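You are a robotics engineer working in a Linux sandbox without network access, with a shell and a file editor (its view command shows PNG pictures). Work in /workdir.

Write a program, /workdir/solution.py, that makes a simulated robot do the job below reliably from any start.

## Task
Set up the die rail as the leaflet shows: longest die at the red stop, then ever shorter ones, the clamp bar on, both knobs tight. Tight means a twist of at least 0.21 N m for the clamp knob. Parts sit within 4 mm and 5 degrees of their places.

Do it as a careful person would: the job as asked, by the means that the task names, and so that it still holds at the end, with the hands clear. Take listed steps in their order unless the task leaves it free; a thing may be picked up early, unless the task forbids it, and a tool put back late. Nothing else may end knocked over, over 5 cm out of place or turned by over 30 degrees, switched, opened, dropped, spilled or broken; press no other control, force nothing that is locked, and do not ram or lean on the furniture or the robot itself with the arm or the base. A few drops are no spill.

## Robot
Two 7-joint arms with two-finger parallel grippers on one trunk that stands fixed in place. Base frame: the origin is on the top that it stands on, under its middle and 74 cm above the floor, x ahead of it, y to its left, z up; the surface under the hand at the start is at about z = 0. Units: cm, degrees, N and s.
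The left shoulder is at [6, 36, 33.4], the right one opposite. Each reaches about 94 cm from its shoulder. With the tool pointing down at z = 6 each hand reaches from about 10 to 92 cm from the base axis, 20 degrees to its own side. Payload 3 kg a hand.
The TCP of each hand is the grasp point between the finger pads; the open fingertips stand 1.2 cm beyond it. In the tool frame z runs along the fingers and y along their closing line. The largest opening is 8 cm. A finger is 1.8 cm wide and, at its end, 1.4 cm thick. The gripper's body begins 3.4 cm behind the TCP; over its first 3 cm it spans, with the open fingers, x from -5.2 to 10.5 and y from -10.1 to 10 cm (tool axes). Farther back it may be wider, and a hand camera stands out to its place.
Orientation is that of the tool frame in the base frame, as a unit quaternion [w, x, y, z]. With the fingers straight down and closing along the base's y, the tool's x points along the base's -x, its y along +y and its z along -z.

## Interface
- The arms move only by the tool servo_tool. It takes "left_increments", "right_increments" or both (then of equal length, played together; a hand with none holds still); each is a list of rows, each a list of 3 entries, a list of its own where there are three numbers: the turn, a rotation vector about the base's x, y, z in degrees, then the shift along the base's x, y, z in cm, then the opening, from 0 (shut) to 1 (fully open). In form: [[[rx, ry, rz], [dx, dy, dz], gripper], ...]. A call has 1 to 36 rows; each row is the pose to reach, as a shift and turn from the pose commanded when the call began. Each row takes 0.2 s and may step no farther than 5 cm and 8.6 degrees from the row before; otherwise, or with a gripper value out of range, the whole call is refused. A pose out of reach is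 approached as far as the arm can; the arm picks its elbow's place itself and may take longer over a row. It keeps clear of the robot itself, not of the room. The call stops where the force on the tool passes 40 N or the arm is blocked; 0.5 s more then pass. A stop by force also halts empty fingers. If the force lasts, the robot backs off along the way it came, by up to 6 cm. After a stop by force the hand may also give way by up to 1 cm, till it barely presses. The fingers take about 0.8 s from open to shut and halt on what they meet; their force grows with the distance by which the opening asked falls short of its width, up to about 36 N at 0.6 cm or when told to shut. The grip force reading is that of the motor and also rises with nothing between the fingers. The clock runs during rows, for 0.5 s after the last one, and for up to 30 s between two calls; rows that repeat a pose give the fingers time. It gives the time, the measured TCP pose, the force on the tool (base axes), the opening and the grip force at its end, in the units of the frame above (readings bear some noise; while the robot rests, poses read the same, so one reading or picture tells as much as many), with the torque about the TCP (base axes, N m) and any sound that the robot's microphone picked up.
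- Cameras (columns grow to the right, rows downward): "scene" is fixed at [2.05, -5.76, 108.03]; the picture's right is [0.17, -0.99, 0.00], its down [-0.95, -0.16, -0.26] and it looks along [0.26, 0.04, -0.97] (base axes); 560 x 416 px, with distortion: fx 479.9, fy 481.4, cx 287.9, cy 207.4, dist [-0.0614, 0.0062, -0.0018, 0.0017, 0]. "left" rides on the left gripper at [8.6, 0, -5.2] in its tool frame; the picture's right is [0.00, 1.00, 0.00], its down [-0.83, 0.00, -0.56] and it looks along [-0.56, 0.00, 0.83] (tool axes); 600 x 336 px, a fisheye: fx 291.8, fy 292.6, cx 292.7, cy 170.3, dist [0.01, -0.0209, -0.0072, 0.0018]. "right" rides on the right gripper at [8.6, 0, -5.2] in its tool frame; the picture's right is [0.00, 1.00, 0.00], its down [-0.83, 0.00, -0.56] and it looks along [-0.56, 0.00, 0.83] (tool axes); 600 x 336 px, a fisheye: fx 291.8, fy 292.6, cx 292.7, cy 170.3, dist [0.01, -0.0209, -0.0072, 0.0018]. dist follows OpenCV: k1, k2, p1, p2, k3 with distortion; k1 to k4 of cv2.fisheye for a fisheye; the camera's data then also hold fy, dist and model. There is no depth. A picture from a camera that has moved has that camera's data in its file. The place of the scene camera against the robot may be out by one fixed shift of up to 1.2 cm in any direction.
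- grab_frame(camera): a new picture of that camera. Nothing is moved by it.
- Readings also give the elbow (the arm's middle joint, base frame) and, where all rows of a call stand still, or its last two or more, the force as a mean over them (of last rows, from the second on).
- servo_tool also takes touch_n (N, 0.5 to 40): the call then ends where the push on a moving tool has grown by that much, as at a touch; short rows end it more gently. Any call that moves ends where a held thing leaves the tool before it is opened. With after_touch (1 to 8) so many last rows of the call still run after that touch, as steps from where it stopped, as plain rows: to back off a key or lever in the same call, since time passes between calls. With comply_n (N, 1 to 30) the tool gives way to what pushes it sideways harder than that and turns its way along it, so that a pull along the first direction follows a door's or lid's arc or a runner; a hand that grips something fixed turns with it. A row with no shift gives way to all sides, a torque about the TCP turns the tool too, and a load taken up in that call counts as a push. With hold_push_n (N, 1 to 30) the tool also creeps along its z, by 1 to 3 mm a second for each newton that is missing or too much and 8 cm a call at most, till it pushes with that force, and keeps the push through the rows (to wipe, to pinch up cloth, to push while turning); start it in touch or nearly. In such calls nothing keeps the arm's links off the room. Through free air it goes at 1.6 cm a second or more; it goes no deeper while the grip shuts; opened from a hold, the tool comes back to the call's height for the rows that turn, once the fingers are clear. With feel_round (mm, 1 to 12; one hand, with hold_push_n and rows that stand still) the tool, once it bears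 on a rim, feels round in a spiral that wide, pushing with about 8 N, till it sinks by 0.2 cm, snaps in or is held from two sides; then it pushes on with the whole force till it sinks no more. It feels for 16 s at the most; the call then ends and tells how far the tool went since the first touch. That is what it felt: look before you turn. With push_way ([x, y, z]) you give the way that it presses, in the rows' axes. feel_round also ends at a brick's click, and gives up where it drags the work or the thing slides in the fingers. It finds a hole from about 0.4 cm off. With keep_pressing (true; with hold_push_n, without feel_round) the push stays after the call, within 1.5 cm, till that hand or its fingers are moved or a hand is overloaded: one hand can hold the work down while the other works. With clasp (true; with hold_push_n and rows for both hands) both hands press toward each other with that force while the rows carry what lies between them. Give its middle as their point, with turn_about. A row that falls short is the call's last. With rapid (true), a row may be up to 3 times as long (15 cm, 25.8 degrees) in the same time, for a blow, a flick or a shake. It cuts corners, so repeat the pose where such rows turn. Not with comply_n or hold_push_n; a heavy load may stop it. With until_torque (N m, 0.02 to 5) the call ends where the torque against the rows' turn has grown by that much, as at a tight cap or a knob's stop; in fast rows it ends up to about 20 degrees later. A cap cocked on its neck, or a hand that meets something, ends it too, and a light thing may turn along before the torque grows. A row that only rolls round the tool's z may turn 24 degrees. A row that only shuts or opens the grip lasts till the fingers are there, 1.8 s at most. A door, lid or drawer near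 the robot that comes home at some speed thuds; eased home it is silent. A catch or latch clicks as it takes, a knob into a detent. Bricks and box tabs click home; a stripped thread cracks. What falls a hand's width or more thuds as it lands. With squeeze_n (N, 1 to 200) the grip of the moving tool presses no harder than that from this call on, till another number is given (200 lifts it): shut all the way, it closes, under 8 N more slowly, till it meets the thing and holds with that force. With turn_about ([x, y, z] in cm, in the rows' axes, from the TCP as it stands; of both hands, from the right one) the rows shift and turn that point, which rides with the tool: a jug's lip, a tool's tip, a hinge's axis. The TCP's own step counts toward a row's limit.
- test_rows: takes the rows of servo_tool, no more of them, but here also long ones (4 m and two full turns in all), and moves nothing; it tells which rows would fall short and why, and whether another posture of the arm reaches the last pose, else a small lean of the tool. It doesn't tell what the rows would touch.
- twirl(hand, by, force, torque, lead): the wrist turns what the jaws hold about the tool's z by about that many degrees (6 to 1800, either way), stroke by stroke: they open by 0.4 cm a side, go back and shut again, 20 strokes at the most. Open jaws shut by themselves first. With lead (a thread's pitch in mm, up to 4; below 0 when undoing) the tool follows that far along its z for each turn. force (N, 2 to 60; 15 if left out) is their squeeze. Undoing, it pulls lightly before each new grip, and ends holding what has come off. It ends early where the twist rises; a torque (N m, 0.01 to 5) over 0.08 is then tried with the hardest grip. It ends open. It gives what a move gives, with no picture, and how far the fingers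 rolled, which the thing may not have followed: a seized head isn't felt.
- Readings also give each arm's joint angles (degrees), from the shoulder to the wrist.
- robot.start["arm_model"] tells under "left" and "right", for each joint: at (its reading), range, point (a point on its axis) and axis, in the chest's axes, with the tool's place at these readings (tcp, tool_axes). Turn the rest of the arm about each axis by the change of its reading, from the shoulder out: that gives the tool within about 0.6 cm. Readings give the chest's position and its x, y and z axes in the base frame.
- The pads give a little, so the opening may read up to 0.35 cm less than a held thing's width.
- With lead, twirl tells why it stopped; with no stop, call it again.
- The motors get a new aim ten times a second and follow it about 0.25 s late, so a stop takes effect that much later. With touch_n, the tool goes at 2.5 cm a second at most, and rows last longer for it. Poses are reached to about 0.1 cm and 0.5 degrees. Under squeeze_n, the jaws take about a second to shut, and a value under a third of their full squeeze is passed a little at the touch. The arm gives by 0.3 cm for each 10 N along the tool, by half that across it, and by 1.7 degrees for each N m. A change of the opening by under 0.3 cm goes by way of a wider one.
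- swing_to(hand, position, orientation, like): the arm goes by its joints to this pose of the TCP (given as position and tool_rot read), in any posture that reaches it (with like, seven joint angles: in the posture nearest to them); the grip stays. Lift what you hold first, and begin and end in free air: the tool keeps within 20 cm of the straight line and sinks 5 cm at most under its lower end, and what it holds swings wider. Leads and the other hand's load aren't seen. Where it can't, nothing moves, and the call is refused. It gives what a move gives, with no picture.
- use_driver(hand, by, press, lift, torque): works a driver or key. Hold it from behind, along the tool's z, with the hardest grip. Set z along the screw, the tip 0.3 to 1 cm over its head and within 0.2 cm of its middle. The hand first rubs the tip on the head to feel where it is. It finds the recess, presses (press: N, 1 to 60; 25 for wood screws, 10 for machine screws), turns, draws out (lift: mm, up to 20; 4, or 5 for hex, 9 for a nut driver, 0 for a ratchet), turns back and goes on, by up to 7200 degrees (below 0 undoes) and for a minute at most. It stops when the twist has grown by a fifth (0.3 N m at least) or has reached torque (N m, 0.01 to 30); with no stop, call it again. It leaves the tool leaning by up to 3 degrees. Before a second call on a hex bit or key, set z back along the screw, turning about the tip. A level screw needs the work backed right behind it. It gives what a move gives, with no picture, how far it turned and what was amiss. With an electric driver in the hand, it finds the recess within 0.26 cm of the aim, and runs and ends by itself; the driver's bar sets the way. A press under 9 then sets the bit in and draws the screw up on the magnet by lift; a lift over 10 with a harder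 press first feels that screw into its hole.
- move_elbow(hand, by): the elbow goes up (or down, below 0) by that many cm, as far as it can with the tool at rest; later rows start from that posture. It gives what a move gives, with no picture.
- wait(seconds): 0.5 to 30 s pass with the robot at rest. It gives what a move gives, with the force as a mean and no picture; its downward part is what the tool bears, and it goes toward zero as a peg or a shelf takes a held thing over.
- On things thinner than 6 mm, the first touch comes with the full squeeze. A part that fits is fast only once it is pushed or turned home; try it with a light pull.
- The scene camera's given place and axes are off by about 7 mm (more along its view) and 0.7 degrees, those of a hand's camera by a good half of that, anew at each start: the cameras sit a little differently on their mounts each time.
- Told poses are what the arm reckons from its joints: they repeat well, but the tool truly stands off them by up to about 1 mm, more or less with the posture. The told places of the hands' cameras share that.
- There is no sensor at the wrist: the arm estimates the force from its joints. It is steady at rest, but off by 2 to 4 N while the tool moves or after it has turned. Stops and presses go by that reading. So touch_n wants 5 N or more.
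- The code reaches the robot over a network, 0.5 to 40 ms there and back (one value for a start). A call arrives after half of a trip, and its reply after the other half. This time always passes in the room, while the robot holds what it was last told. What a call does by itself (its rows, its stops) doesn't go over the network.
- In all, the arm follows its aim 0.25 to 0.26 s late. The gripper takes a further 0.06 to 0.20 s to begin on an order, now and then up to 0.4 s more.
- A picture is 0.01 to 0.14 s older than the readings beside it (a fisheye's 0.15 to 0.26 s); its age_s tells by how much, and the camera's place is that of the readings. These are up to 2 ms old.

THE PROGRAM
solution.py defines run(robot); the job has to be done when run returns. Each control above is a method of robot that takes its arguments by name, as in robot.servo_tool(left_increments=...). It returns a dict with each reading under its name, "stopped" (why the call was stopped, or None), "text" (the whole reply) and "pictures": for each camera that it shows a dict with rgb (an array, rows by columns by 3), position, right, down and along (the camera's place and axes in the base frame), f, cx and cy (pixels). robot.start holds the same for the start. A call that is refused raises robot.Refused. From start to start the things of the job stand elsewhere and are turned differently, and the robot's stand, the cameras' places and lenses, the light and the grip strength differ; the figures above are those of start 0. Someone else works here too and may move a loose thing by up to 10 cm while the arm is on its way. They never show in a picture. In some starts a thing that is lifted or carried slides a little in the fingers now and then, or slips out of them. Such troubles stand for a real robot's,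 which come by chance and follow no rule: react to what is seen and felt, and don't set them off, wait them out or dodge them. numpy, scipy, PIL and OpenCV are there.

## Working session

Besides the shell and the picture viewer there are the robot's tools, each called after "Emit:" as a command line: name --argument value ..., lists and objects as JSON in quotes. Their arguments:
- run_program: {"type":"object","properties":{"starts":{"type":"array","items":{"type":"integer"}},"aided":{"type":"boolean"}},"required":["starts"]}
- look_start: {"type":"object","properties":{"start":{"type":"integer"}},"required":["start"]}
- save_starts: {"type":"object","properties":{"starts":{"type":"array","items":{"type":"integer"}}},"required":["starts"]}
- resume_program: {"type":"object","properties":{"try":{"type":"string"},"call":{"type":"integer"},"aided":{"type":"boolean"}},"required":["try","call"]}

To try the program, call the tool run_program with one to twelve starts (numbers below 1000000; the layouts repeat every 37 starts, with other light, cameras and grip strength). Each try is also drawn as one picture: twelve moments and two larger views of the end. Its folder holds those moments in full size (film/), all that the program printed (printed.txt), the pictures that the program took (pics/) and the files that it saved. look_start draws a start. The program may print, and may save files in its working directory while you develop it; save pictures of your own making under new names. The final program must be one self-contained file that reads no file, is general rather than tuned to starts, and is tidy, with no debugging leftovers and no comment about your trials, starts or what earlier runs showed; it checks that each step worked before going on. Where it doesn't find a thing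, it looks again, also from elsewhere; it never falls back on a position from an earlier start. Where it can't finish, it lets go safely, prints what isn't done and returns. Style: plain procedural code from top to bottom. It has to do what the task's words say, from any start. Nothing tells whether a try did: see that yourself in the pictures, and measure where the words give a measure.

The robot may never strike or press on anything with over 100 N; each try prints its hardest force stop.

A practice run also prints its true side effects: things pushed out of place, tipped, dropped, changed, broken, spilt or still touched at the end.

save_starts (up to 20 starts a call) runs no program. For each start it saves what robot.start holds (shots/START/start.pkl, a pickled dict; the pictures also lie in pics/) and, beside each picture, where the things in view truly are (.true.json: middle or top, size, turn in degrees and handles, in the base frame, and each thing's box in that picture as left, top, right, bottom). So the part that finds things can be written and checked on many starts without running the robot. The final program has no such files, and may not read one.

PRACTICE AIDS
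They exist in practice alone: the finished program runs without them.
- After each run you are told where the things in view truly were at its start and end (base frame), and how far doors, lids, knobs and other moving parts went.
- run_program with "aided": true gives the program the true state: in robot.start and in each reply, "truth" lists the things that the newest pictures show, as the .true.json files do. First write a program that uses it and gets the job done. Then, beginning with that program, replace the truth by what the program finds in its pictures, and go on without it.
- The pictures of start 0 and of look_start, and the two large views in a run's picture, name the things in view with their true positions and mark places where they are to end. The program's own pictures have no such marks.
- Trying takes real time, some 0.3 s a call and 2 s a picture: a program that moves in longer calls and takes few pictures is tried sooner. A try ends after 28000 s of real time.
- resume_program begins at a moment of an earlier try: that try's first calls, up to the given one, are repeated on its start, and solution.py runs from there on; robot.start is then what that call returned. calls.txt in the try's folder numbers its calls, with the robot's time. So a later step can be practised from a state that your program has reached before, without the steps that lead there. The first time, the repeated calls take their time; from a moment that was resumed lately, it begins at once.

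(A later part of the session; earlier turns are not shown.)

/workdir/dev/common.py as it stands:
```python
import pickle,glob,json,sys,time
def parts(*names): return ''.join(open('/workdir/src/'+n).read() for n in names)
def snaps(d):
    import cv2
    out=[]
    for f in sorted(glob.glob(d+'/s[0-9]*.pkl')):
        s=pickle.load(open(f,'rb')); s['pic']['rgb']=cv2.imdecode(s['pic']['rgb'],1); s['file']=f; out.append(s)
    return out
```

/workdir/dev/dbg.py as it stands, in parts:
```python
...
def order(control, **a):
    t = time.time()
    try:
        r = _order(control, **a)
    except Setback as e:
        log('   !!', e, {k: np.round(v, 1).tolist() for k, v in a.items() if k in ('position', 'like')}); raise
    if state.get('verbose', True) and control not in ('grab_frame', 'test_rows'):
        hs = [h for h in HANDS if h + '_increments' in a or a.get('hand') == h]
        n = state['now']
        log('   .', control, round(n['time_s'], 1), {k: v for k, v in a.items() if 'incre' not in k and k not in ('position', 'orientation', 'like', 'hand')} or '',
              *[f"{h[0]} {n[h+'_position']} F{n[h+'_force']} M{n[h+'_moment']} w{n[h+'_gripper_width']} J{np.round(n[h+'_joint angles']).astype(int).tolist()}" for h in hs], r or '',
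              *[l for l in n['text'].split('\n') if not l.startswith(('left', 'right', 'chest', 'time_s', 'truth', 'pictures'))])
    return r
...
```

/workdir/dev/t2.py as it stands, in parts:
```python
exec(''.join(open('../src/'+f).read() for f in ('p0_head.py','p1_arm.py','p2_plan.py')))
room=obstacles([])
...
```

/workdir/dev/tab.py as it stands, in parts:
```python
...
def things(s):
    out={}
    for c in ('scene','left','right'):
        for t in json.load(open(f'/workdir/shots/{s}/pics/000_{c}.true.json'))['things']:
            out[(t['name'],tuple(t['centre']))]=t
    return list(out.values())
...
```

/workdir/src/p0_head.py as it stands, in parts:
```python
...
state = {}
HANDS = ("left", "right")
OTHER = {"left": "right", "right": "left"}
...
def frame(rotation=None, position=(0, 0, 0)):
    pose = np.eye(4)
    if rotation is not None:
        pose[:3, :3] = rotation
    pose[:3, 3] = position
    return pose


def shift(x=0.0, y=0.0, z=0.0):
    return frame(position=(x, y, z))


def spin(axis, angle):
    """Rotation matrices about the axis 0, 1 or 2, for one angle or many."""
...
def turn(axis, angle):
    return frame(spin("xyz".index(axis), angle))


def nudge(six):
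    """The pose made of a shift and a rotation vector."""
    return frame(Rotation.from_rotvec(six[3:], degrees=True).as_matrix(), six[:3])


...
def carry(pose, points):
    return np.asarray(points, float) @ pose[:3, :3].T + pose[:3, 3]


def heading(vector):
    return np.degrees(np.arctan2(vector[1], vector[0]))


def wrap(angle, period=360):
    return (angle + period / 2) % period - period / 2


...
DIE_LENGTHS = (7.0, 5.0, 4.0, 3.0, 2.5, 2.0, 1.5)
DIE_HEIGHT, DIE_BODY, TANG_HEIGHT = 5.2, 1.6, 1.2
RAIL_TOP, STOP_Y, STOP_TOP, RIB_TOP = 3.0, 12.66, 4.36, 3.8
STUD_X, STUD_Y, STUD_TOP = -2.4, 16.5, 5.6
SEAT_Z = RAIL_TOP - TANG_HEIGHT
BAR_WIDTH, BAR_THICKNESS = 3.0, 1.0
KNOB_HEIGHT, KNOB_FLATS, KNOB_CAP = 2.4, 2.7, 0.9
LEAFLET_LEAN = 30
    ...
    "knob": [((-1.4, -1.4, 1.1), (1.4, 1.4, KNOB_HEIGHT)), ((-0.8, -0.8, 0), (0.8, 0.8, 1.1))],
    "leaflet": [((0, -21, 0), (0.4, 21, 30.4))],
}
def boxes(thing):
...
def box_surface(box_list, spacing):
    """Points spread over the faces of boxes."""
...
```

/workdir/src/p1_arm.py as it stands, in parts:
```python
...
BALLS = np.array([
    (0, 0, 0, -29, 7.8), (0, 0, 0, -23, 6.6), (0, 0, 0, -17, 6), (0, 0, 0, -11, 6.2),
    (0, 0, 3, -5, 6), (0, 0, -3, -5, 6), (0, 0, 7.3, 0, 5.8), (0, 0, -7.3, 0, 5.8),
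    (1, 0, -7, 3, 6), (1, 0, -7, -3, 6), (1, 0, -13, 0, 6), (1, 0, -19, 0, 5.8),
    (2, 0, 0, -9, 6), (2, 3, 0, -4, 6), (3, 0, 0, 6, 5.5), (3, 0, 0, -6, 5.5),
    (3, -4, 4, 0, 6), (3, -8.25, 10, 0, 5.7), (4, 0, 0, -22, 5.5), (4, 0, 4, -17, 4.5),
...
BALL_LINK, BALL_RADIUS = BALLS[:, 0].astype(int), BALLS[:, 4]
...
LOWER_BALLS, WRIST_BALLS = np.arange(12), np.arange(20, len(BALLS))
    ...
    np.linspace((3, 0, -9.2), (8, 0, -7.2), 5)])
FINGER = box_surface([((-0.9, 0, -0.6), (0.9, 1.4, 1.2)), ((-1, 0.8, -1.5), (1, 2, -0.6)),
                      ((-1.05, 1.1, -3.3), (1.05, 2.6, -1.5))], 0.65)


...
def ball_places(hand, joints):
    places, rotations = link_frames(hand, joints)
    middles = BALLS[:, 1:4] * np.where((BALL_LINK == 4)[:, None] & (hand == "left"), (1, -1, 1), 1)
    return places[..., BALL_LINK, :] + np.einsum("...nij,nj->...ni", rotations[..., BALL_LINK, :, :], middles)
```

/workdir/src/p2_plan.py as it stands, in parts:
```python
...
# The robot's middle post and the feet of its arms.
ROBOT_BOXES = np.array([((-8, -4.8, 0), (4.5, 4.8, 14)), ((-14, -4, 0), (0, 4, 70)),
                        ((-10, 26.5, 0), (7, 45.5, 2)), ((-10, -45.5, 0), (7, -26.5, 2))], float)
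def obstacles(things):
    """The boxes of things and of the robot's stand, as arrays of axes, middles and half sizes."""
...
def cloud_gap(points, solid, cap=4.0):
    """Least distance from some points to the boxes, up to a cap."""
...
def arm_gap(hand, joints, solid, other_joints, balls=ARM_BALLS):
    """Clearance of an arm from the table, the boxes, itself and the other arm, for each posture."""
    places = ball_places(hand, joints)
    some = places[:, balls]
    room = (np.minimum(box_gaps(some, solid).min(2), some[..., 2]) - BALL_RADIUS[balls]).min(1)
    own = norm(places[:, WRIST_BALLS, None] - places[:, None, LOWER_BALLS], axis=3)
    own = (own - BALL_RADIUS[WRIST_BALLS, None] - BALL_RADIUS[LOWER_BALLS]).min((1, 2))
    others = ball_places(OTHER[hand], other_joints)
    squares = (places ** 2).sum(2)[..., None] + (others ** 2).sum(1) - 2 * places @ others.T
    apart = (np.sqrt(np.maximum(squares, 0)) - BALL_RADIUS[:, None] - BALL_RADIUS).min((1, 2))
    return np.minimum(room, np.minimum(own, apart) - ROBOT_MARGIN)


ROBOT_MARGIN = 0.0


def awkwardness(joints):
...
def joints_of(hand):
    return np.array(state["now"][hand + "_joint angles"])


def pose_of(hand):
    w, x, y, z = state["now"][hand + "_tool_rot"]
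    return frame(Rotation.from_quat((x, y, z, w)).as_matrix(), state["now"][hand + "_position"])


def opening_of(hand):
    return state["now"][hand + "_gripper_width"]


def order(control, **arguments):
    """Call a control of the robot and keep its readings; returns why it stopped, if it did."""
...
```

View /workdir/dev/v.png

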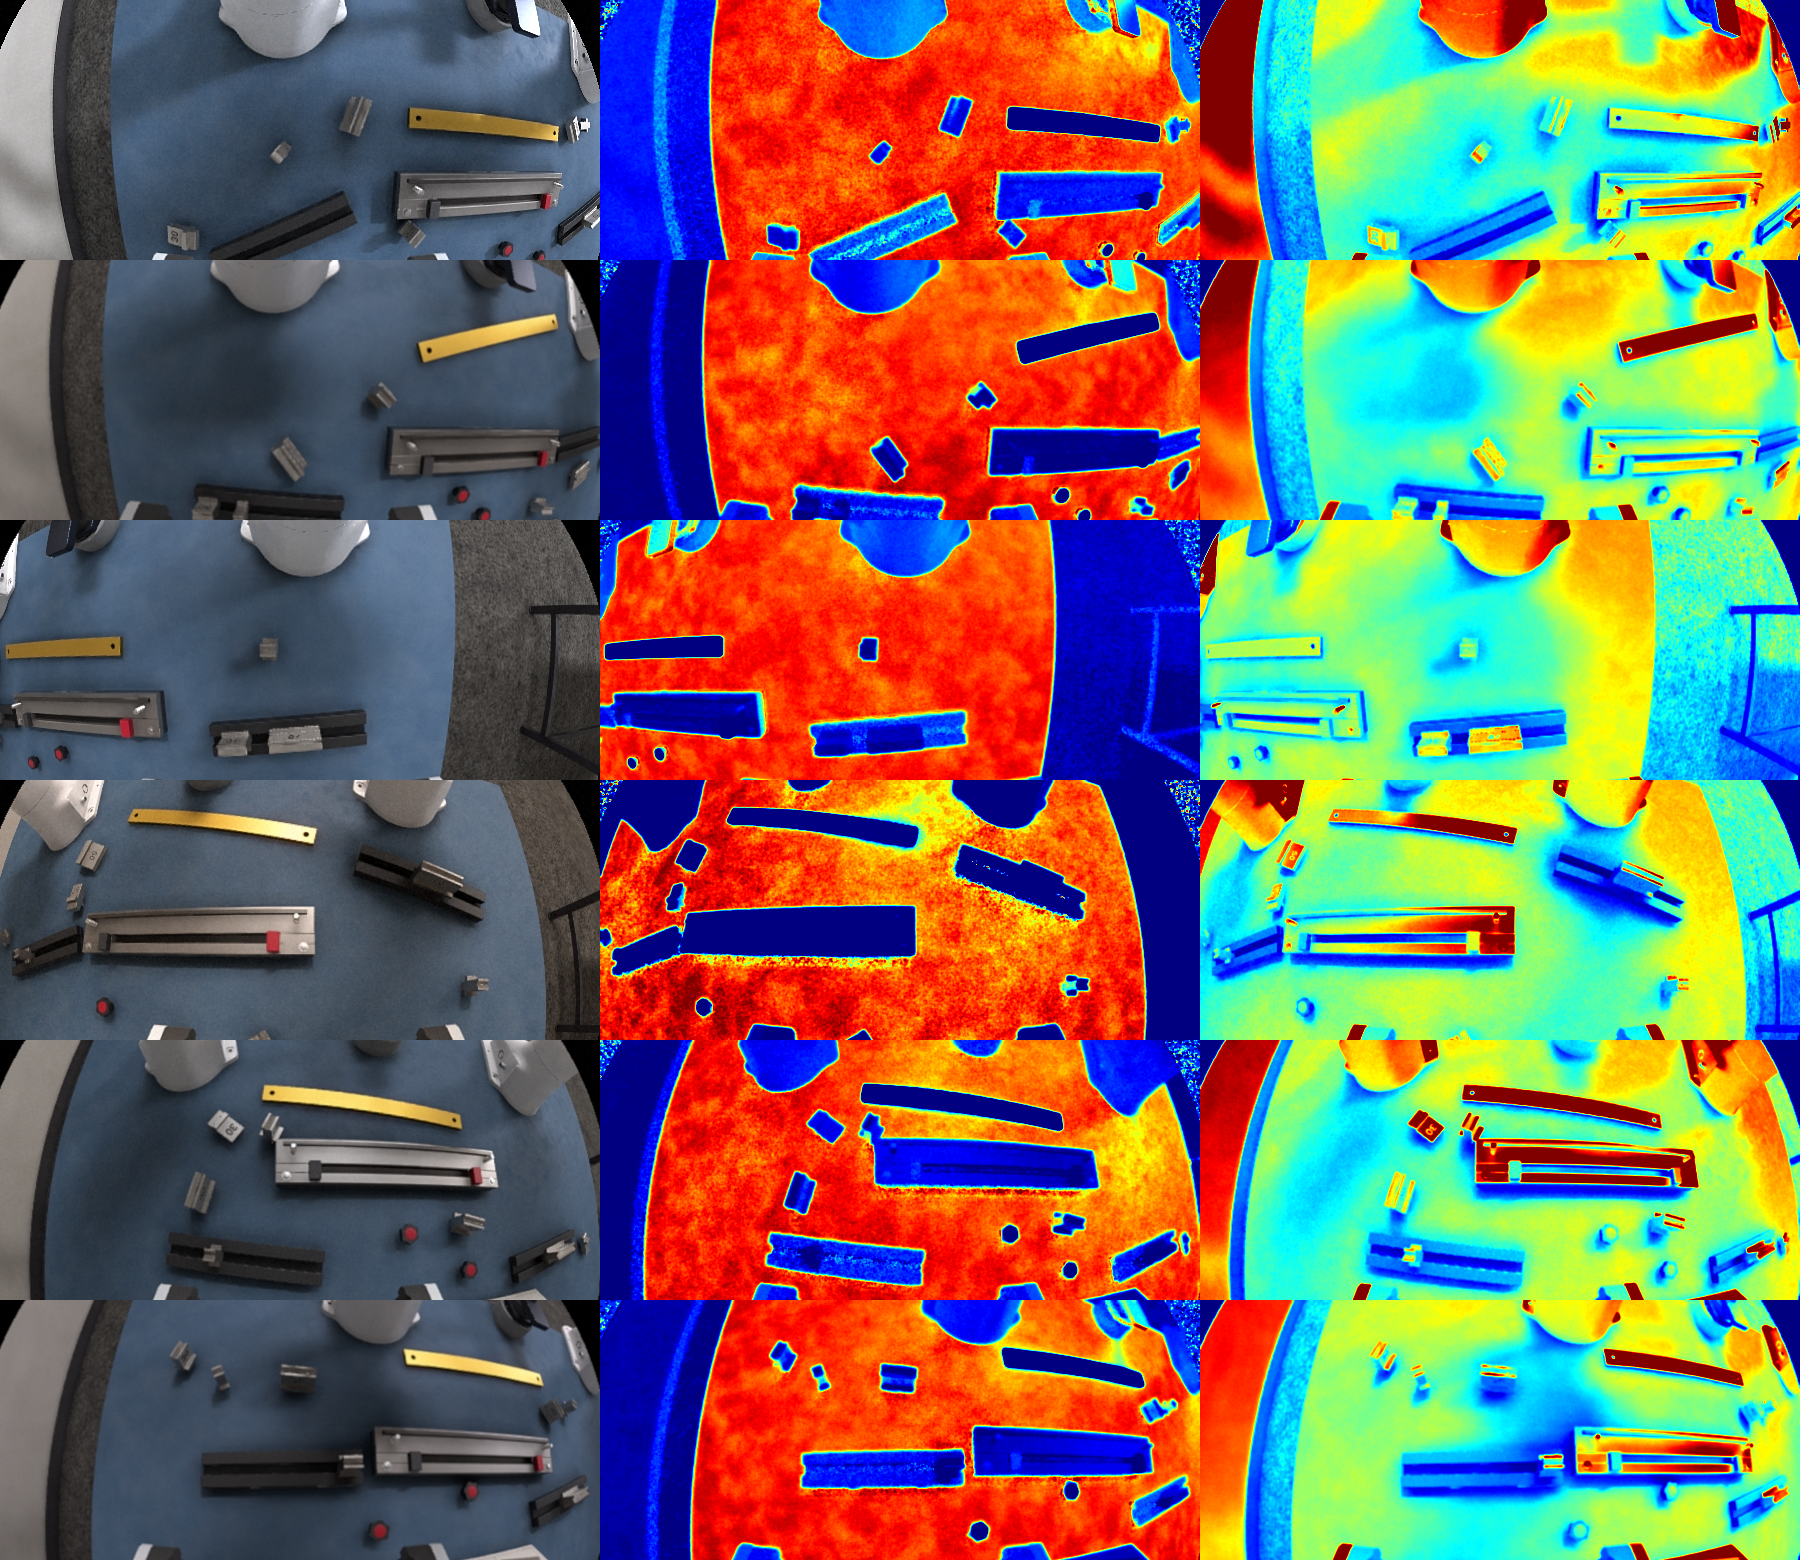

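```bash
cd /workdir/src; sed -i 's/^ROBOT_MARGIN = 0.0$//' p2_plan.py; python3 - <<'E'
s=open('p2_plan.py').read()
s=s.replace("- ROBOT_MARGIN)\n\n\n\n\n","- 0.5)\n\n\n").replace("((-8, -4.8, 0), (4.5, 4.8, 14))","((-8, -5.3, 0), (5.2, 5.3, 14.5))")
open('p2_plan.py','w').write(s)
E
grep -n "0.5)" p2_plan.py | head -3; cat > p3_see.py <<'E'


# ---------------------------------------------------------------- pictures

CAMERA = shift(8.6, 0, -5.2) @ turn("y", -34)
CORNERS = np.array(list(itertools.product((0, 1), repeat=3)), bool)


def camera_pose(view):
    return view["told"] @ nudge(state["mount"][view["hand"]])


def project(view, points, camera=None):
    """Pixels of points in a fisheye picture."""
    camera = camera_pose(view) if camera is None else camera
    local = (np.asarray(points) - camera[:3, 3]) @ camera[:3, :3]
    radius = np.hypot(local[..., 0], local[..., 1]) + 1e-12
    angle = np.arctan2(radius, local[..., 2])
    bent = angle * np.polyval(view["lens"], np.minimum(angle ** 2, 1.6))
    return local[..., :2] * (bent / radius)[..., None] * view["focal"] + view["middle"]


def pixel_rays(view):
    """The direction of each pixel in the base frame, and its angle from the camera's axis."""
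    rows, columns = view["rgb"].shape[:2]
    flat = (np.stack(np.meshgrid(np.arange(columns), np.arange(rows)), -1) - view["middle"]) / view["focal"]
    bent = norm(flat, axis=2) + 1e-9
    table = np.linspace(0, 1.4, 200)
    angle = np.interp(bent, table * np.polyval(view["lens"], table ** 2), table)
    rays = np.dstack([flat * (np.sin(angle) / bent)[..., None], np.cos(angle)])
    return rays @ camera_pose(view)[:3, :3].T, angle


def pieces(box_list, longest=4.0):
    """Corners of boxes, cut so short that a fisheye hardly bends them."""
    cut = []
    for low, high in np.asarray(box_list, float):
        axes = [np.linspace(a, b, max(1, round((b - a) / longest - 0.3)) + 1) for a, b in zip(low, high)]
        for spans in itertools.product(*[list(zip(axis, axis[1:])) for axis in axes]):
            cut.append(np.where(CORNERS, np.array(spans)[:, 1], np.array(spans)[:, 0]))
    return np.array(cut)


def paint(mask, pixels):
    for part in np.round(pixels * 16).astype(np.int32):
        cv2.fillConvexPoly(mask, cv2.convexHull(part), 1, shift=4)
    return mask


def grown(mask, pixels):
    disc = cv2.getStructuringElement(cv2.MORPH_ELLIPSE, (2 * abs(pixels) + 1,) * 2)
    return (cv2.dilate if pixels > 0 else cv2.erode)(mask.astype(np.uint8), disc) > 0


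def outline(view, corners):
    """The pixels that convex pieces cover."""
    camera = camera_pose(view)
    ahead = ((corners - camera[:3, 3]) @ camera[:3, 2] > 0).all(1)
    return paint(np.zeros(view["rgb"].shape[:2], np.uint8), project(view, corners[ahead])) > 0


def silhouette(view, things):
    mask = np.zeros(view["rgb"].shape[:2], bool)
    for thing in things:
        mask |= outline(view, carry(thing["pose"], pieces(boxes(thing))))
    return mask


def read_picture(hand, picture):
    """A picture with its camera and, per pixel, what its colour says and whether the robot is in the way."""
    axes = np.array([picture["right"], picture["down"], picture["along"]]).T
    view = {"hand": hand, "rgb": picture["rgb"].astype(np.float32), "tool": pose_of(hand),
            "told": frame(Rotation.from_matrix(axes).as_matrix(), picture["position"]),
            "focal": np.array([picture["f"], picture["fy"]]), "middle": np.array([picture["cx"], picture["cy"]]),
            "lens": np.append(np.asarray(picture["dist"])[::-1], 1)}
    rays, angle = pixel_rays(view)
    eye = camera_pose(view)[:3, 3]
    hidden = outline(view, pieces(ROBOT_BOXES, 8))
    for arm, balls in ((hand, LOWER_BALLS), (OTHER[hand], np.arange(len(BALLS)))):
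        for middle, radius in zip(ball_places(arm, joints_of(arm))[balls] - eye, BALL_RADIUS[balls] + 0.6):
            hidden |= rays @ middle > np.sqrt(max(middle @ middle - radius ** 2, 1))
    finger = pieces(FINGER_BOXES) + (0, opening_of(hand) / 2, 0)
    own = np.concatenate([finger, finger * (1, -1, 1), pieces([((-2, -10, -4.5), (2, 10, -3.3))], 2)])
    own = outline(view, carry(view["tool"], own))
    view["open"] = ~hidden & ~grown(own, 4 if state["calibrated"] else 14) & (angle < 1.0)

    red, green, blue = np.moveaxis(cv2.GaussianBlur(view["rgb"], (0, 0), 0.7), 2, 0)
    blueness = (blue - red) / (blue + red + 6)
    usable = view["open"] & (rays[..., 2] < -0.2) & (red + green + blue > 60)
    level = np.percentile(blueness[usable], 80) if usable.sum() > 500 else 0.2
    table = usable & (np.abs(blueness - level) < 0.06)
    if table.any():
        level = np.median(blueness[table])
    light = red + green + blue
    view["solid"] = np.clip((level - blueness - 0.05) / 0.06, 0, 1)
    view["light"] = light / (np.median(light[table]) if table.any() else 250)
    view["red"] = np.clip(((red - green) / (red + green + 12) - 0.2) / 0.15, 0, 1)
    view["yellow"] = np.clip(((green - blue) / (green + blue + 12) - 0.14) / 0.1, 0, 1)
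    return view


def take_view(hand):
    order("grab_frame", camera=hand)
    return read_picture(hand, state["now"]["pictures"][hand])


def sample(view, image, points):
    """Values of an image at the pixels of points; not a number where they are not seen."""
    pixels = np.round(project(view, points)).astype(int)
    rows, columns = np.clip(pixels[..., 1], 0, len(image) - 1), np.clip(pixels[..., 0], 0, image.shape[1] - 1)
    seen = (rows == pixels[..., 1]) & (columns == pixels[..., 0]) & view["open"][rows, columns]
    return np.where(seen, image[rows, columns], np.nan)


# ---------------------------------------------------------------- fitting edges

DIE_PROFILE = [(0.55, 0), (0.64, 0.25), (0.64, 1.2), (1.5, 1.2), (1.5, 2), (0.8, 2), (0.8, 5.2), (0.5, 5.2)]


def ring(radius, z, count, x=0.0, y=0.0):
    points = np.array([(x + radius * np.cos(a), y + radius * np.sin(a), z)
                       for a in np.linspace(0, 2 * np.pi, count + 1)])
    return list(zip(points, points[1:]))


def box_edges(box):
    corners = np.where(CORNERS, box[1], box[0])
    return [(corners[i], corners[j]) for i, j in itertools.combinations(range(8), 2) if i ^ j in (1, 2, 4)]


def edges(thing):
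    """The sharp edges of a thing in its own frame, as pairs of ends."""
    kind, parts = thing["kind"], boxes(thing)
    if kind == "die":
        half = thing["length"] / 2
        profile = DIE_PROFILE + [(0, 4.72)] + [(-y, z) for y, z in DIE_PROFILE[::-1]]
        lines = [((-half, y, z), (half, y, z)) for y, z in profile if z != 0.25]
        lines += [((x, *a), (x, *b)) for a, b in zip(profile, profile[1:] + profile[:1]) for x in (-half, half)]
    elif kind == "rail":
        lines = [line for box in parts[2:5] for line in box_edges(box)]
        lines += [line for line in box_edges(((-4.45, -19, 0), (2.24, 19, RAIL_TOP))) if line[1][2] > 0]
        lines += [((x, -12.5, RAIL_TOP), (x, 12.5, RAIL_TOP)) for x in (-0.65, 0.65)]
    elif kind == "bar":
        lines = box_edges(parts[0]) + ring(0.45, 1, 10, y=STUD_Y) + ring(0.45, 1, 10, y=-STUD_Y)
    elif kind == "knob":
        lines = ring(KNOB_CAP, KNOB_HEIGHT + 0.02, 18) + ring(1.55, KNOB_HEIGHT, 6) + ring(1.55, 1.15, 6)
        lines += [(a, a - (0, 0, 1.25)) for a, _ in ring(1.55, KNOB_HEIGHT, 6)]
    else:
        lines = [line for box in parts[:2] for line in box_edges(box) if line[1][2] > 0]
    return np.array(lines, float)


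def sight_boxes(thing):
    """Boxes that lie within a thing, to tell what it hides."""
    parts = boxes(thing)
    if thing["kind"] == "die":
        half = thing["length"] / 2
        parts[0, :, 1], parts[2, 1, 2] = (-0.55, 0.55), 4.72
        walls = [((-half, y - 0.15, 4), (half, y + 0.15, DIE_HEIGHT)) for y in (-0.65, 0.65)]
        parts = np.concatenate([parts, walls, [((-half, -0.64, 0.25), (half, 0.64, 1.3))]])
    elif thing["kind"] == "knob":
        parts = np.array([((-1.08, -1.08, 1.15), (1.08, 1.08, KNOB_HEIGHT)),
                          ((-0.77, -1.33, 1.15), (0.77, 1.33, KNOB_HEIGHT)), parts[1]])
    return parts


def hidden_by(thing, points, eye, margin):
    """Which points lie behind a thing, seen from the eye."""
    back = inv(thing["pose"])
    points, eye = carry(back, points), carry(back, eye)
    hidden = np.zeros(len(points), bool)
    towards = eye - points + 1e-9
    for low, high in sight_boxes(thing):
        first, second = (low - margin - points) / towards, (high + margin - points) / towards
        enter, leave = np.minimum(first, second).max(1), np.maximum(first, second).min(1)
        hidden |= (enter < leave) & (leave > 0) & (enter < 1)
    return hidden


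def edge_points(thing, index, share):
    lines = edges(thing)[index]
    return lines[:, 0] + share[:, None] * (lines[:, 1] - lines[:, 0])


def match_edges(view, thing, others, search, farthest):
    """For points on the visible edges of a thing: where the picture shows the edge, and its normal."""
    lines = edges(thing)
    eye = camera_pose(view)[:3, 3]
    spacing = np.clip(norm(thing["pose"][:3, 3] - eye) / 100, 0.1, 0.4)
    counts = np.maximum(1, norm(lines[:, 1] - lines[:, 0], axis=1) / spacing).astype(int)
    index = np.repeat(np.arange(len(lines)), counts)
    share = np.concatenate([(np.arange(count) + 0.5) / count for count in counts])
    points = carry(thing["pose"], edge_points(thing, index, share))
    along = (lines[index, 1] - lines[index, 0]) @ thing["pose"][:3, :3].T
    pixels = project(view, points)
    tangent = project(view, points + 0.01 * along / norm(along, axis=1)[:, None]) - pixels
    keep = ~hidden_by(thing, points, eye, -0.02) & (norm(points - eye, axis=1) < farthest)
    keep &= ~np.isnan(sample(view, view["solid"], points)) & (norm(tangent, axis=1) > 0.02)
    for other in others:
        keep &= ~hidden_by(other, points, eye, 0.1)
    tangent /= norm(tangent, axis=1)[:, None]
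    kept = np.flatnonzero(keep)
    pairs = kept[cKDTree(pixels[kept]).query_pairs(2.5, output_type="ndarray")]
    crowded = (index[pairs[:, 0]] != index[pairs[:, 1]]) & (np.abs((tangent[pairs].prod(1)).sum(1)) > 0.95)
    keep[pairs[crowded & (norm(np.diff(points[pairs], axis=1)[:, 0], axis=1) > 1.3 * spacing)]] = False
    index, share, pixels, tangent = index[keep], share[keep], pixels[keep], tangent[keep]
    normal = tangent[:, ::-1] * (1, -1)

    steps = np.arange(-search - 1.5, search + 1.6, 0.5)
    spots = pixels[:, None, None] + steps[:, None, None] * normal[:, None, None]
    spots = spots + np.array([-1, 0, 1])[:, None] * tangent[:, None, None]
    rgb = np.stack([map_coordinates(view["rgb"][..., i], spots[..., ::-1].reshape(-1, 2).T, order=1, mode="nearest")
                    .reshape(spots.shape[:3]).mean(2) for i in range(3)], -1)
    slope = 2 * gaussian_filter1d(rgb @ ((0.5, -1.2), (0.5, 0), (0.5, 1.2)), 1.3, axis=1, order=1)
    strength = norm(slope, axis=2)
    peak = (strength > np.roll(strength, 1, 1)) & (strength >= np.roll(strength, -1, 1)) & (strength > 3.5)
    merit = np.where(peak & (np.abs(steps) <= search), np.sqrt(strength) * np.exp(-(steps / search) ** 2), 0)
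    best = np.clip(merit.argmax(1), 1, len(steps) - 2)
    before, top, after = (strength[np.arange(len(best)), best + i] for i in (-1, 0, 1))
    offset = steps[best] + 0.25 * (before - after) / (before - 2 * top + after - 1e-9)
    found = merit.max(1, initial=0) > 0
    return index[found], share[found], (pixels + offset[:, None] * normal)[found], normal[found], len(found)


def solve(misses, start, spread, scale):
    """Robust least squares with a prior; misses() gives pixel errors for the values."""
    values = start.copy()
    errors = misses(values)
    slopes = np.stack([(misses(values + 1e-3 * unit) - errors) / 1e-3 for unit in np.eye(len(values))], 1)
    for _ in range(5):
        now = errors + slopes @ (values - start)
        weights = 1 / (1 + (now / scale) ** 2)
        normal = slopes.T @ (weights[:, None] * slopes) + np.diag(2 / spread ** 2)
        values = values - np.linalg.solve(normal, slopes.T @ (weights * now) + 2 * values / spread ** 2)
    return values


def fit_edges(views, thing, moved, spread, searches=(6, 4, 3, 2, 2), others=(), farthest=60):
    """Fit moved(thing, values) to the pictures; returns it and the share of its edges that were met."""
    spread = np.array(spread, float)
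    values = np.zeros(len(spread))
    for search in searches:
        matches = [(view, match_edges(view, moved(thing, values), others, search, farthest)) for view in views]

        def misses(values):
            trial = moved(thing, values)
            return np.concatenate([
                ((project(view, carry(trial["pose"], edge_points(trial, index, share))) - pixels) * normal).sum(1)
                for view, (index, share, pixels, normal, _) in matches])

        values = solve(misses, values, spread, max(0.7, search / 3))
    wanted = sum(match[4] for _, match in matches)
    return moved(thing, values), (np.abs(misses(values)) < 1).sum() / max(wanted, 30)


def slid(thing, values):
    """A thing moved on the table by x, y and a turn; a fourth value lengthens a die."""
    middle = centre(thing)
    pose = shift(*(middle + (*values[:2], 0))) @ turn("z", values[2]) @ shift(*-middle) @ thing["pose"]
    if len(values) < 4:
        return {**thing, "pose": pose}
    rise = abs(pose[2, 0]) * values[3] / 2
    return {**thing, "pose": shift(z=rise) @ pose, "length": thing["length"] + values[3]}


def centre(thing):
    parts = boxes(thing)
    return carry(thing["pose"], (parts[:, 0].min(0) + parts[:, 1].max(0)) / 2)


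def calibrate(views, rail, others):
    """Fit the rail and how each camera sits on its hand to pictures from many sides."""
    spread = np.array([3, 3, 5] + 2 * ([0.15] * 3 + [0.15] * 3))
    values = np.concatenate([np.zeros(3), state["mount"]["left"], state["mount"]["right"]])

    def adopt(values):
        state["mount"] = {"left": values[3:9], "right": values[9:]}
        return slid(rail, values[:3])

    for search in (7, 6, 5, 4, 3, 2, 2):
        matches = [(view, match_edges(view, adopt(values), others, search, 55)) for view in views]
        matches = [(view, edge_points(rail, index, share), pixels, normal)
                   for view, (index, share, pixels, normal, _) in matches]

        def misses(values):
            pose = adopt(values)["pose"]
            return np.concatenate([((project(view, carry(pose, points)) - pixels) * normal).sum(1)
                                   for view, points, pixels, normal in matches])

        values = solve(misses, values, spread, max(0.8, search / 3))
    error = np.median(np.abs(misses(values)))
    return adopt(values), error
E
python3 - <<'E'
s=open('p1_arm.py').read()
s=s.replace('''FINGER = box_surface([((-0.9, 0, -0.6), (0.9, 1.4, 1.2)), ((-1, 0.8, -1.5), (1, 2, -0.6)),
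                      ((-1.05, 1.1, -3.3), (1.05, 2.6, -1.5))], 0.65)
''','''FINGER_BOXES = [((-0.9, 0, -0.6), (0.9, 1.4, 1.2)), ((-1, 0.8, -1.5), (1, 2, -0.6)),
                ((-1.05, 1.1, -3.3), (1.05, 2.6, -1.5))]
FINGER = box_surface(FINGER_BOXES, 0.65)
''')
open('p1_arm.py','w').write(s)
s=open('p0_head.py').read()
s=s.replace('''    "leaflet": [((0, -21, 0), (0.4, 21, 30.4))],''','''    "leaflet": [((0, -21, 0), (0.4, 21, 30.6))],''')
open('p0_head.py','w').write(s)
E
cat > p4_find.py <<'E'


# ---------------------------------------------------------------- finding things by their silhouettes

GRID = np.stack(np.meshgrid(np.arange(6, 72, 0.5), np.arange(-90, 90, 0.5), [0], indexing="ij"), -1)[:, :, 0]
RESTS = {"foot": np.eye(4), "side": turn("x", 102.3), "end": turn("y", 90), "head": turn("x", 180)}


def votes(views, images, height):
    """For each spot of the table, at a height: the mean of the images there, and how many show it."""
    seen = np.array([sample(view, image, GRID + (0, 0, height)) for view, image in zip(views, images)])
    count = (~np.isnan(seen)).sum(0)
    return (np.nansum(seen, 0) / np.maximum(count, 1)).astype(np.float32), count


def peaks(score, least, apart, most):
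    """The best spots of a map over the table."""
    score, found = score.copy(), []
    while len(found) < most and score.max() > least:
        found.append(GRID.reshape(-1, 3)[score.argmax()])
        score[norm(GRID - found[-1], axis=2) < apart] = -np.inf
    return found


def gains(views, images, corners):
    """For many trial shapes: the sum of the images within their silhouettes."""
    total = np.zeros(len(corners))
    for view, image in zip(views, images):
        pixels = project(view, corners)
        low = np.maximum(np.floor(pixels.min((0, 1, 2))).astype(int) - 1, 0)
        high = np.ceil(pixels.max((0, 1, 2))).astype(int) + 2
        patch = image[low[1]:max(high[1], 0), low[0]:max(high[0], 0)].astype(np.float32)
        if not patch.any():
            continue
        zoom = 2 if patch.size < 12000 else 1
        patch = cv2.resize(patch, None, fx=zoom, fy=zoom) / zoom ** 2
        for i, trial in enumerate((pixels - low + 0.5) * zoom - 0.5):
            mask = paint(np.zeros(patch.shape, np.uint8), trial)
            total[i] += cv2.mean(patch, mask)[0] * cv2.countNonZero(mask)
    return total


def climb(views, images, build, starts, spread, tops=1, rounds=12):
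    """Search for the values for which build(values) covers most of the images; returns it and that gain."""
    shapes = {}

    def corners(values):
        thing = build(values)
        if thing["kind"] == "die":
            parts = boxes(thing)
            return carry(thing["pose"], np.where(CORNERS, parts[:, 1:], parts[:, :1]))
        if not shapes:
            shapes["long"] = pieces(boxes(thing)[:4], 9)
        return carry(thing["pose"], shapes["long"])

    def scores(trials):
        return gains(views, images, np.array([corners(values) for values in trials]))

    starts = np.array(starts, float)
    results = []
    for values in starts[np.argsort(-scores(starts))[:tops]]:
        for size in np.geomspace(1, 0.08, rounds):
            steps = state["random"].normal(0, size, (7, len(values))) * spread
            trials = np.vstack([values, values + steps, values - steps])
            score = scores(trials)
            values = trials[score.argmax()]
        results.append((score.max(), values))
    gain, values = max(results, key=lambda result: result[0])
    return build(values), gain


def filled(views, images, thing):
    """The mean of the images within the silhouette of a thing."""
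    values = np.concatenate([image[silhouette(view, [thing]) & view["open"]] for view, image in zip(views, images)])
    return values.mean() if len(values) > 30 else -1


def standing(kind, values):
    return {"kind": kind, "pose": shift(*values[:2]) @ turn("z", values[2])}


def resting_die(rest, values, floor=0.0):
    """A die in one of its ways to rest, from x, y, its turn and its length."""
    die = {"kind": "die", "length": float(np.clip(values[3], 1.3, 7.3)), "rest": rest, "pose": RESTS[rest]}
    parts = boxes(die)
    lowest = carry(die["pose"], np.where(CORNERS, parts[:, 1:], parts[:, :1]))[..., 2].min()
    middle = centre(die)
    die["pose"] = (shift(*values[:2], floor - lowest) @ turn("z", values[2])
                   @ shift(-middle[0], -middle[1]) @ die["pose"])
    return die


def slotted_die(host, values):
    """A die in the slot of the rail or of a holder, from its place along it and its length."""
    height = SEAT_Z if host["kind"] == "rail" else 1.0
    return {"kind": "die", "length": float(np.clip(values[1], 1.3, 7.3)), "rest": "foot", "slot": host["kind"],
            "pose": host["pose"] @ shift(0, np.clip(values[0], -12, 12), height) @ turn("z", 90)}


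def find_table(views):
    """Which spots of the grid are table top."""
    solid, count = votes(views, [view["solid"] for view in views], 0)
    blue = grown(grown((solid < 0.3) & (count > 0), -2), 2)
    hull = cv2.convexHull(np.argwhere(blue)[:, ::-1].astype(np.int32))
    return cv2.fillConvexPoly(np.zeros(blue.shape, np.uint8), hull, 1) > 0


def unexplained(view, things):
    """The pixels whose rays end on the table and meet none of the things."""
    rays, _ = pixel_rays(view)
    eye = camera_pose(view)[:3, 3]
    ground = eye[:2] - rays[..., :2] * eye[2] / np.minimum(rays[..., 2:], -1e-3)
    cells = np.clip(np.round((ground - GRID[0, 0, :2]) / 0.5).astype(int), 0, np.array(GRID.shape[:2]) - 1)
    inner = grown(np.pad(state["table"], 1), -2)[1:-1, 1:-1]
    free = view["open"] & inner[cells[..., 0], cells[..., 1]] & ~grown(silhouette(view, things), 1)
    for thing in things:
        if thing["kind"] == "leaflet":
            prop = carry(thing["pose"] @ turn("y", -LEAFLET_LEAN), pieces([((4, -22, 0), (21, 22, 7)),
                                                                           ((11, -22, 0), (21, 22, 26))], 9))
            free &= ~outline(view, prop) & ~grown(silhouette(view, [thing]), 5)
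    return free


def find_rail(views):
    images = [np.where(view["open"], 2 * view["solid"] * (1 - view["yellow"]) - 1, 0) for view in views]
    red, _ = votes(views, [view["red"] for view in views], STOP_TOP - 0.2)
    best = (None, 0)
    for spot in peaks(cv2.blur(red, (3, 3)), 0.25, 3, 5):
        starts = [(*(spot[:2] - spin(2, angle)[:2, :2] @ (0.7, 13.5)), angle) for angle in range(-40, 41, 8)]
        found = climb(views, images, lambda values: standing("rail", values), starts, (0.5, 0.7, 3), rounds=8)
        stop = carry(found[0]["pose"], (0.7, 13.5, 0))
        if found[1] > best[1] and norm(stop - spot) < 2 and filled(views, images, found[0]) > 0.6:
            best = found
    return best[0]


def find_leaflet(views, known):
    def build(values):
        leaflet = standing("leaflet", values)
        return {**leaflet, "pose": leaflet["pose"] @ turn("y", LEAFLET_LEAN)}

    images = [np.where(view["open"] & ~silhouette(view, known),
                       np.where(view["light"] > 1.1, view["solid"], 0.3 * view["solid"]) * 2 - 1, 0) for view in views]
    starts = [(x, y, 0) for x in range(44, 66, 5) for y in range(-45, 46, 9)]
    leaflet, _ = climb(views, images, build, starts, (2, 3, 6), rounds=16)
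    return leaflet if filled(views, images, leaflet) > 0.2 else None


def find_bar(views, known):
    images = [np.where(view["open"] & ~silhouette(view, known), 2 * view["yellow"] - 1, 0) for view in views]
    heights = (BAR_THICKNESS, RAIL_TOP + 1.3, RIB_TOP + 1, STUD_TOP + 1, SEAT_Z + DIE_HEIGHT + 1)
    best = (None, 0)
    for height in heights:
        yellow, count = votes(views, images, height)
        spots = GRID[grown((yellow > 0.2) & (count > 0), -1)][:, :2]
        if len(spots) < 60:
            continue
        start = (*spots.mean(0), heading(np.linalg.eigh(np.cov(spots.T))[1][:, 0]))

        def build(values):
            pose = shift(*values[:2], height - BAR_THICKNESS) @ turn("z", wrap(values[2], 180))
            return {"kind": "bar", "pose": pose}

        found = climb(views, images, build, [start], (0.4, 1, 1), rounds=10)
        if found[1] > best[1]:
            best = found
    return best[0] if best[0] and filled(views, images, best[0]) > 0.4 else None


def find_knobs(views, known):
    free = [view["open"] & ~grown(silhouette(view, known), 1) for view in views]
    red, _ = votes(views, [np.where(mask, view["red"], np.nan) for view, mask in zip(views, free)], KNOB_HEIGHT)
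    knobs = []
    for spot in peaks(cv2.blur(red, (3, 3)), 0.45, 2.5, 2):
        fits = [fit_edges(views, standing("knob", (*spot[:2], angle)), slid, (1, 1, 30), (3, 2, 2), known)
                for angle in (0, 20, 40)]
        knobs.append(max(fits, key=lambda fit: fit[1])[0])
    return knobs


def find_holders(views, known):
    holders = []
    while len(holders) < 3:
        images = [np.where(unexplained(view, known + holders),
                           view["solid"] * np.where(view["light"] < 0.8, 2, 1.3) - 1, np.nan) for view in views]
        dark, _ = votes(views, images, 2)
        images = [np.nan_to_num(image) for image in images]
        spots = peaks(cv2.blur(dark, (9, 9)), 0.2, 6, 3)
        starts = [(*(spot[:2] + spin(2, angle)[:2, 1] * along), angle)
                  for spot in spots for angle in range(-90, 90, 12) for along in (-6, 0, 6)]
        if not starts:
            break
        holder, _ = climb(views, images, lambda values: standing("holder", values), starts, (1, 2, 5), 2, 14)
        if filled(views, images, holder) < 0.45:
            break
        holders.append(fit_edges(views, holder, slid, (0.3, 0.3, 1), (2, 2), known)[0])
    return holders


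def die_evidence(view, known):
    """Per pixel: how much better a die explains it than what is known so far."""
    image = np.where(unexplained(view, known), 2 * view["solid"] - 1, 0)
    rest = grown(silhouette(view, [thing for thing in known if thing["kind"] != "holder"]), 1)
    for holder in [thing for thing in known if thing["kind"] == "holder"]:
        mask = grown(silhouette(view, [holder]), -1) & view["open"] & ~rest
        if mask.sum() > 100:
            lighter = view["light"] / np.percentile(view["light"][mask], 55)
            image[mask] = np.clip((lighter[mask] - 1.3) * 2.5, -0.5, 1)
    return image


def nearest_views(views, point, count):
    seeing = [view for view in views if not np.isnan(sample(view, view["solid"], point))]
    return sorted(seeing, key=lambda view: norm(camera_pose(view)[:3, 3] - point))[:count]


def find_dies(views, known, most):
    """Dies on the table and in slots, the plainest first; their lengths are as measured."""
    dies, searched = [], {}
    while len(dies) < most:
        for view in views:
            view["evidence"] = die_evidence(view, known + dies)
        images = [np.where(view["evidence"] != 0, view["evidence"], np.nan) for view in views]
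        maps = [votes(views, images, height) for height in (1, 2.2, 4, 5.5)]
        score = np.max([cv2.blur(np.where(count > 1, mean, -1), (3, 3)) for mean, count in maps], 0)
        spots = [tuple(spot) for spot in peaks(np.where(state["table"], score, -1), 0.2, 3.5, 9)]
        for spot in spots:
            if not any(norm(np.subtract(spot, old)) < 2 for old in searched):
                searched[spot] = die_at(nearest_views(views, np.add(spot, (0, 0, 2)), 6), spot, known + dies)
        options = [found for found in searched.values() if found]
        if not options:
            break
        dies.append(max(options, key=lambda found: found[1])[0])
        searched = {spot: found for spot, found in searched.items() if norm(spot - centre(dies[-1])) > 9}
    return dies


def die_at(views, spot, known):
    """The die that best explains the pictures about a spot, with its gain; None if there is none."""
    images = [view["evidence"] for view in views]
    options = []
    for rest in RESTS:
        starts = [(*spot[:2], angle, length) for length in (2, 3.5, 6)
                  for angle in range(0, 180 if rest in ("foot", "head") else 360, 20)]
        options.append(climb(views, images, lambda values: resting_die(rest, values), starts, (0.7, 0.7, 14, 0.7), 2))
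    solid = obstacles(known)
    options = [(die, gain) for die, gain in options
               if cloud_gap(carry(die["pose"], box_surface(boxes(die), 1)), solid) > -0.4]
    for host in [thing for thing in known if thing["kind"] in ("holder", "rail")]:
        across, along, _ = carry(inv(host["pose"]), spot)
        if abs(across) < 3 and abs(along) < 14:
            starts = [(along + off, length) for off in range(-3, 4) for length in DIE_LENGTHS]
            options.append(climb(views, images, lambda values: slotted_die(host, values), starts, (0.5, 0.5), 2))
    if not options:
        return None
    die, gain = max(options, key=lambda option: option[1] * (0.95 if option[0]["rest"] == "head" else 1))
    pixels = sum((silhouette(view, [die]) & (view["evidence"] != 0)).sum() for view in views)
    return (die, gain) if gain > 0.35 * pixels and gain > 150 else None
E
cd ../dev; cat >> common.py <<'E'
LEN={'seventy':7,'fifty':5,'forty':4,'thirty':3,'twenty five':2.5,'twenty':2,'fifteen':1.5}
def truth(ss):
    out={}
    for s in ss:
        for t in s['now'].get('truth',[]) or []:
            t=t if isinstance(t,dict) else None
            if t: out[(t['name'],tuple(t['centre']))]=t
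    return list(out.values())
E
cat > t4.py <<'E'
from common import *
exec(parts('p0_head.py','p1_arm.py','p2_plan.py','p3_see.py','p4_find.py'))
def views_of(ss):
    V=[]
    for s in ss: state['now']=s['now']; V.append(read_picture(s['hand'],s['pic']))
    return V
def overlay(view,things):
    im=cv2.resize(np.where(view['open'][...,None],view['rgb'],view['rgb']*.5).astype(np.uint8),None,fx=1.5,fy=1.5)
    for t in things:
        m=cv2.resize(silhouette(view,[t]).astype(np.uint8),None,fx=1.5,fy=1.5); cv2.drawContours(im,cv2.findContours(m,cv2.RETR_EXTERNAL,1)[0],-1,(0,255,0),1)
    return im[::-1,::-1,::-1]
if __name__=='__main__':
  for d in sys.argv[1:]:
    ss=snaps('../runs/'+d)[:10]; T=truth(ss); t0=time.time()
    state.update(mount={h:np.zeros(6) for h in HANDS},calibrated=False,random=np.random.default_rng(0))
    V=views_of(ss); state['table']=find_table(V); t1=time.time()
    rail=find_rail(V); rail,err=calibrate(V,rail,[]); t2=time.time(); state['calibrated']=True; V=views_of(ss)
    print(d,'rail',rail['pose'][:2,3].round(2),heading(rail['pose'][:,0]).round(2),round(err,2),{h:m.round(2) for h,m in state['mount'].items()})
    K=[rail]; K.append(find_leaflet(V,K)); K.append(find_bar(V,K)); K+=find_knobs(V,K); K+=find_holders(V,K); t3=time.time()
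    K+=find_dies(V,K,7); print('  times',np.diff([t0,t1,t2,t3,time.time()]).round(1))
    for k in K[1:]:
        c=centre(k); tt=min([t for t in T if t['name'].endswith(k['kind'])],key=lambda t:norm(c-t['centre']))
        print('  ',k['kind'],k.get('rest',''),k.get('slot',''),round(k.get('length',0),2),(c-tt['centre']).round(2),'yaw',heading(k['pose'][:,0]).round(1),'|',tt['name'][:12],tt['yaw'],tt['tilt'])
    cv2.imwrite('v.png',np.vstack([np.hstack([overlay(V[i],K) for i in r]) for r in ((1,2),(6,8))]))
E
python3 t4.py 008_start32
```

```text
55:               cloud_gap(fingers, solid) + 0.3, fingers[:, 2].min() + 0.5)
68:    return np.minimum(room, np.minimum(own, apart) - 0.5)
008_start32 rail [33.64  0.35] 0.0 0.35 {'left': array([ 0.2 ,  0.23, -0.64, -0.23, -0.  ,  0.42]), 'right': array([-0.2 , -0.25, -0.35,  0.13, -0.13, -0.23])}
  times [0.4 0.5 2.8 7.4]
   leaflet   0 [-1.88  0.54 -0.15] yaw 4.7 | die leaflet -85.0 0
   bar   0 [-0.38  0.51  0.  ] yaw -0.5 | clamp bar -91.0 0
   knob   0 [-0.34  0.34  0.  ] yaw 17.3 | clamp knob -104.0 0
   knob   0 [-0.33  0.33  0.  ] yaw -7.8 | clamp knob 103.0 0
   holder   0 [-0.39  0.14  0.  ] yaw 25.6 | die holder -64.0 0
   holder   0 [-0.21  0.29  0.  ] yaw 18.0 | die holder -72.0 0
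   die foot  7.17 [-0.66  1.95  1.3 ] yaw 112.2 | forty millim 30.0 102
   die foot  4.97 [-0.34  0.29  0.  ] yaw 158.1 | fifty millim 160.0 0
   die foot holder 7.02 [-0.26  0.46  0.  ] yaw 108.0 | seventy mill -72.0 0
   die side  3.24 [-0.28  0.06  0.04] yaw -6.3 | thirty milli 174.0 102
   die foot  2.56 [-0.37  0.25  0.  ] yaw 146.4 | twenty five  142.0 0
   die foot  1.6 [-0.33  0.18  0.  ] yaw 47.0 | fifteen mill -134.0 0
   die side  1.3 [-1.7  -0.22  0.04] yaw -149.5 | forty millim 30.0 102
```

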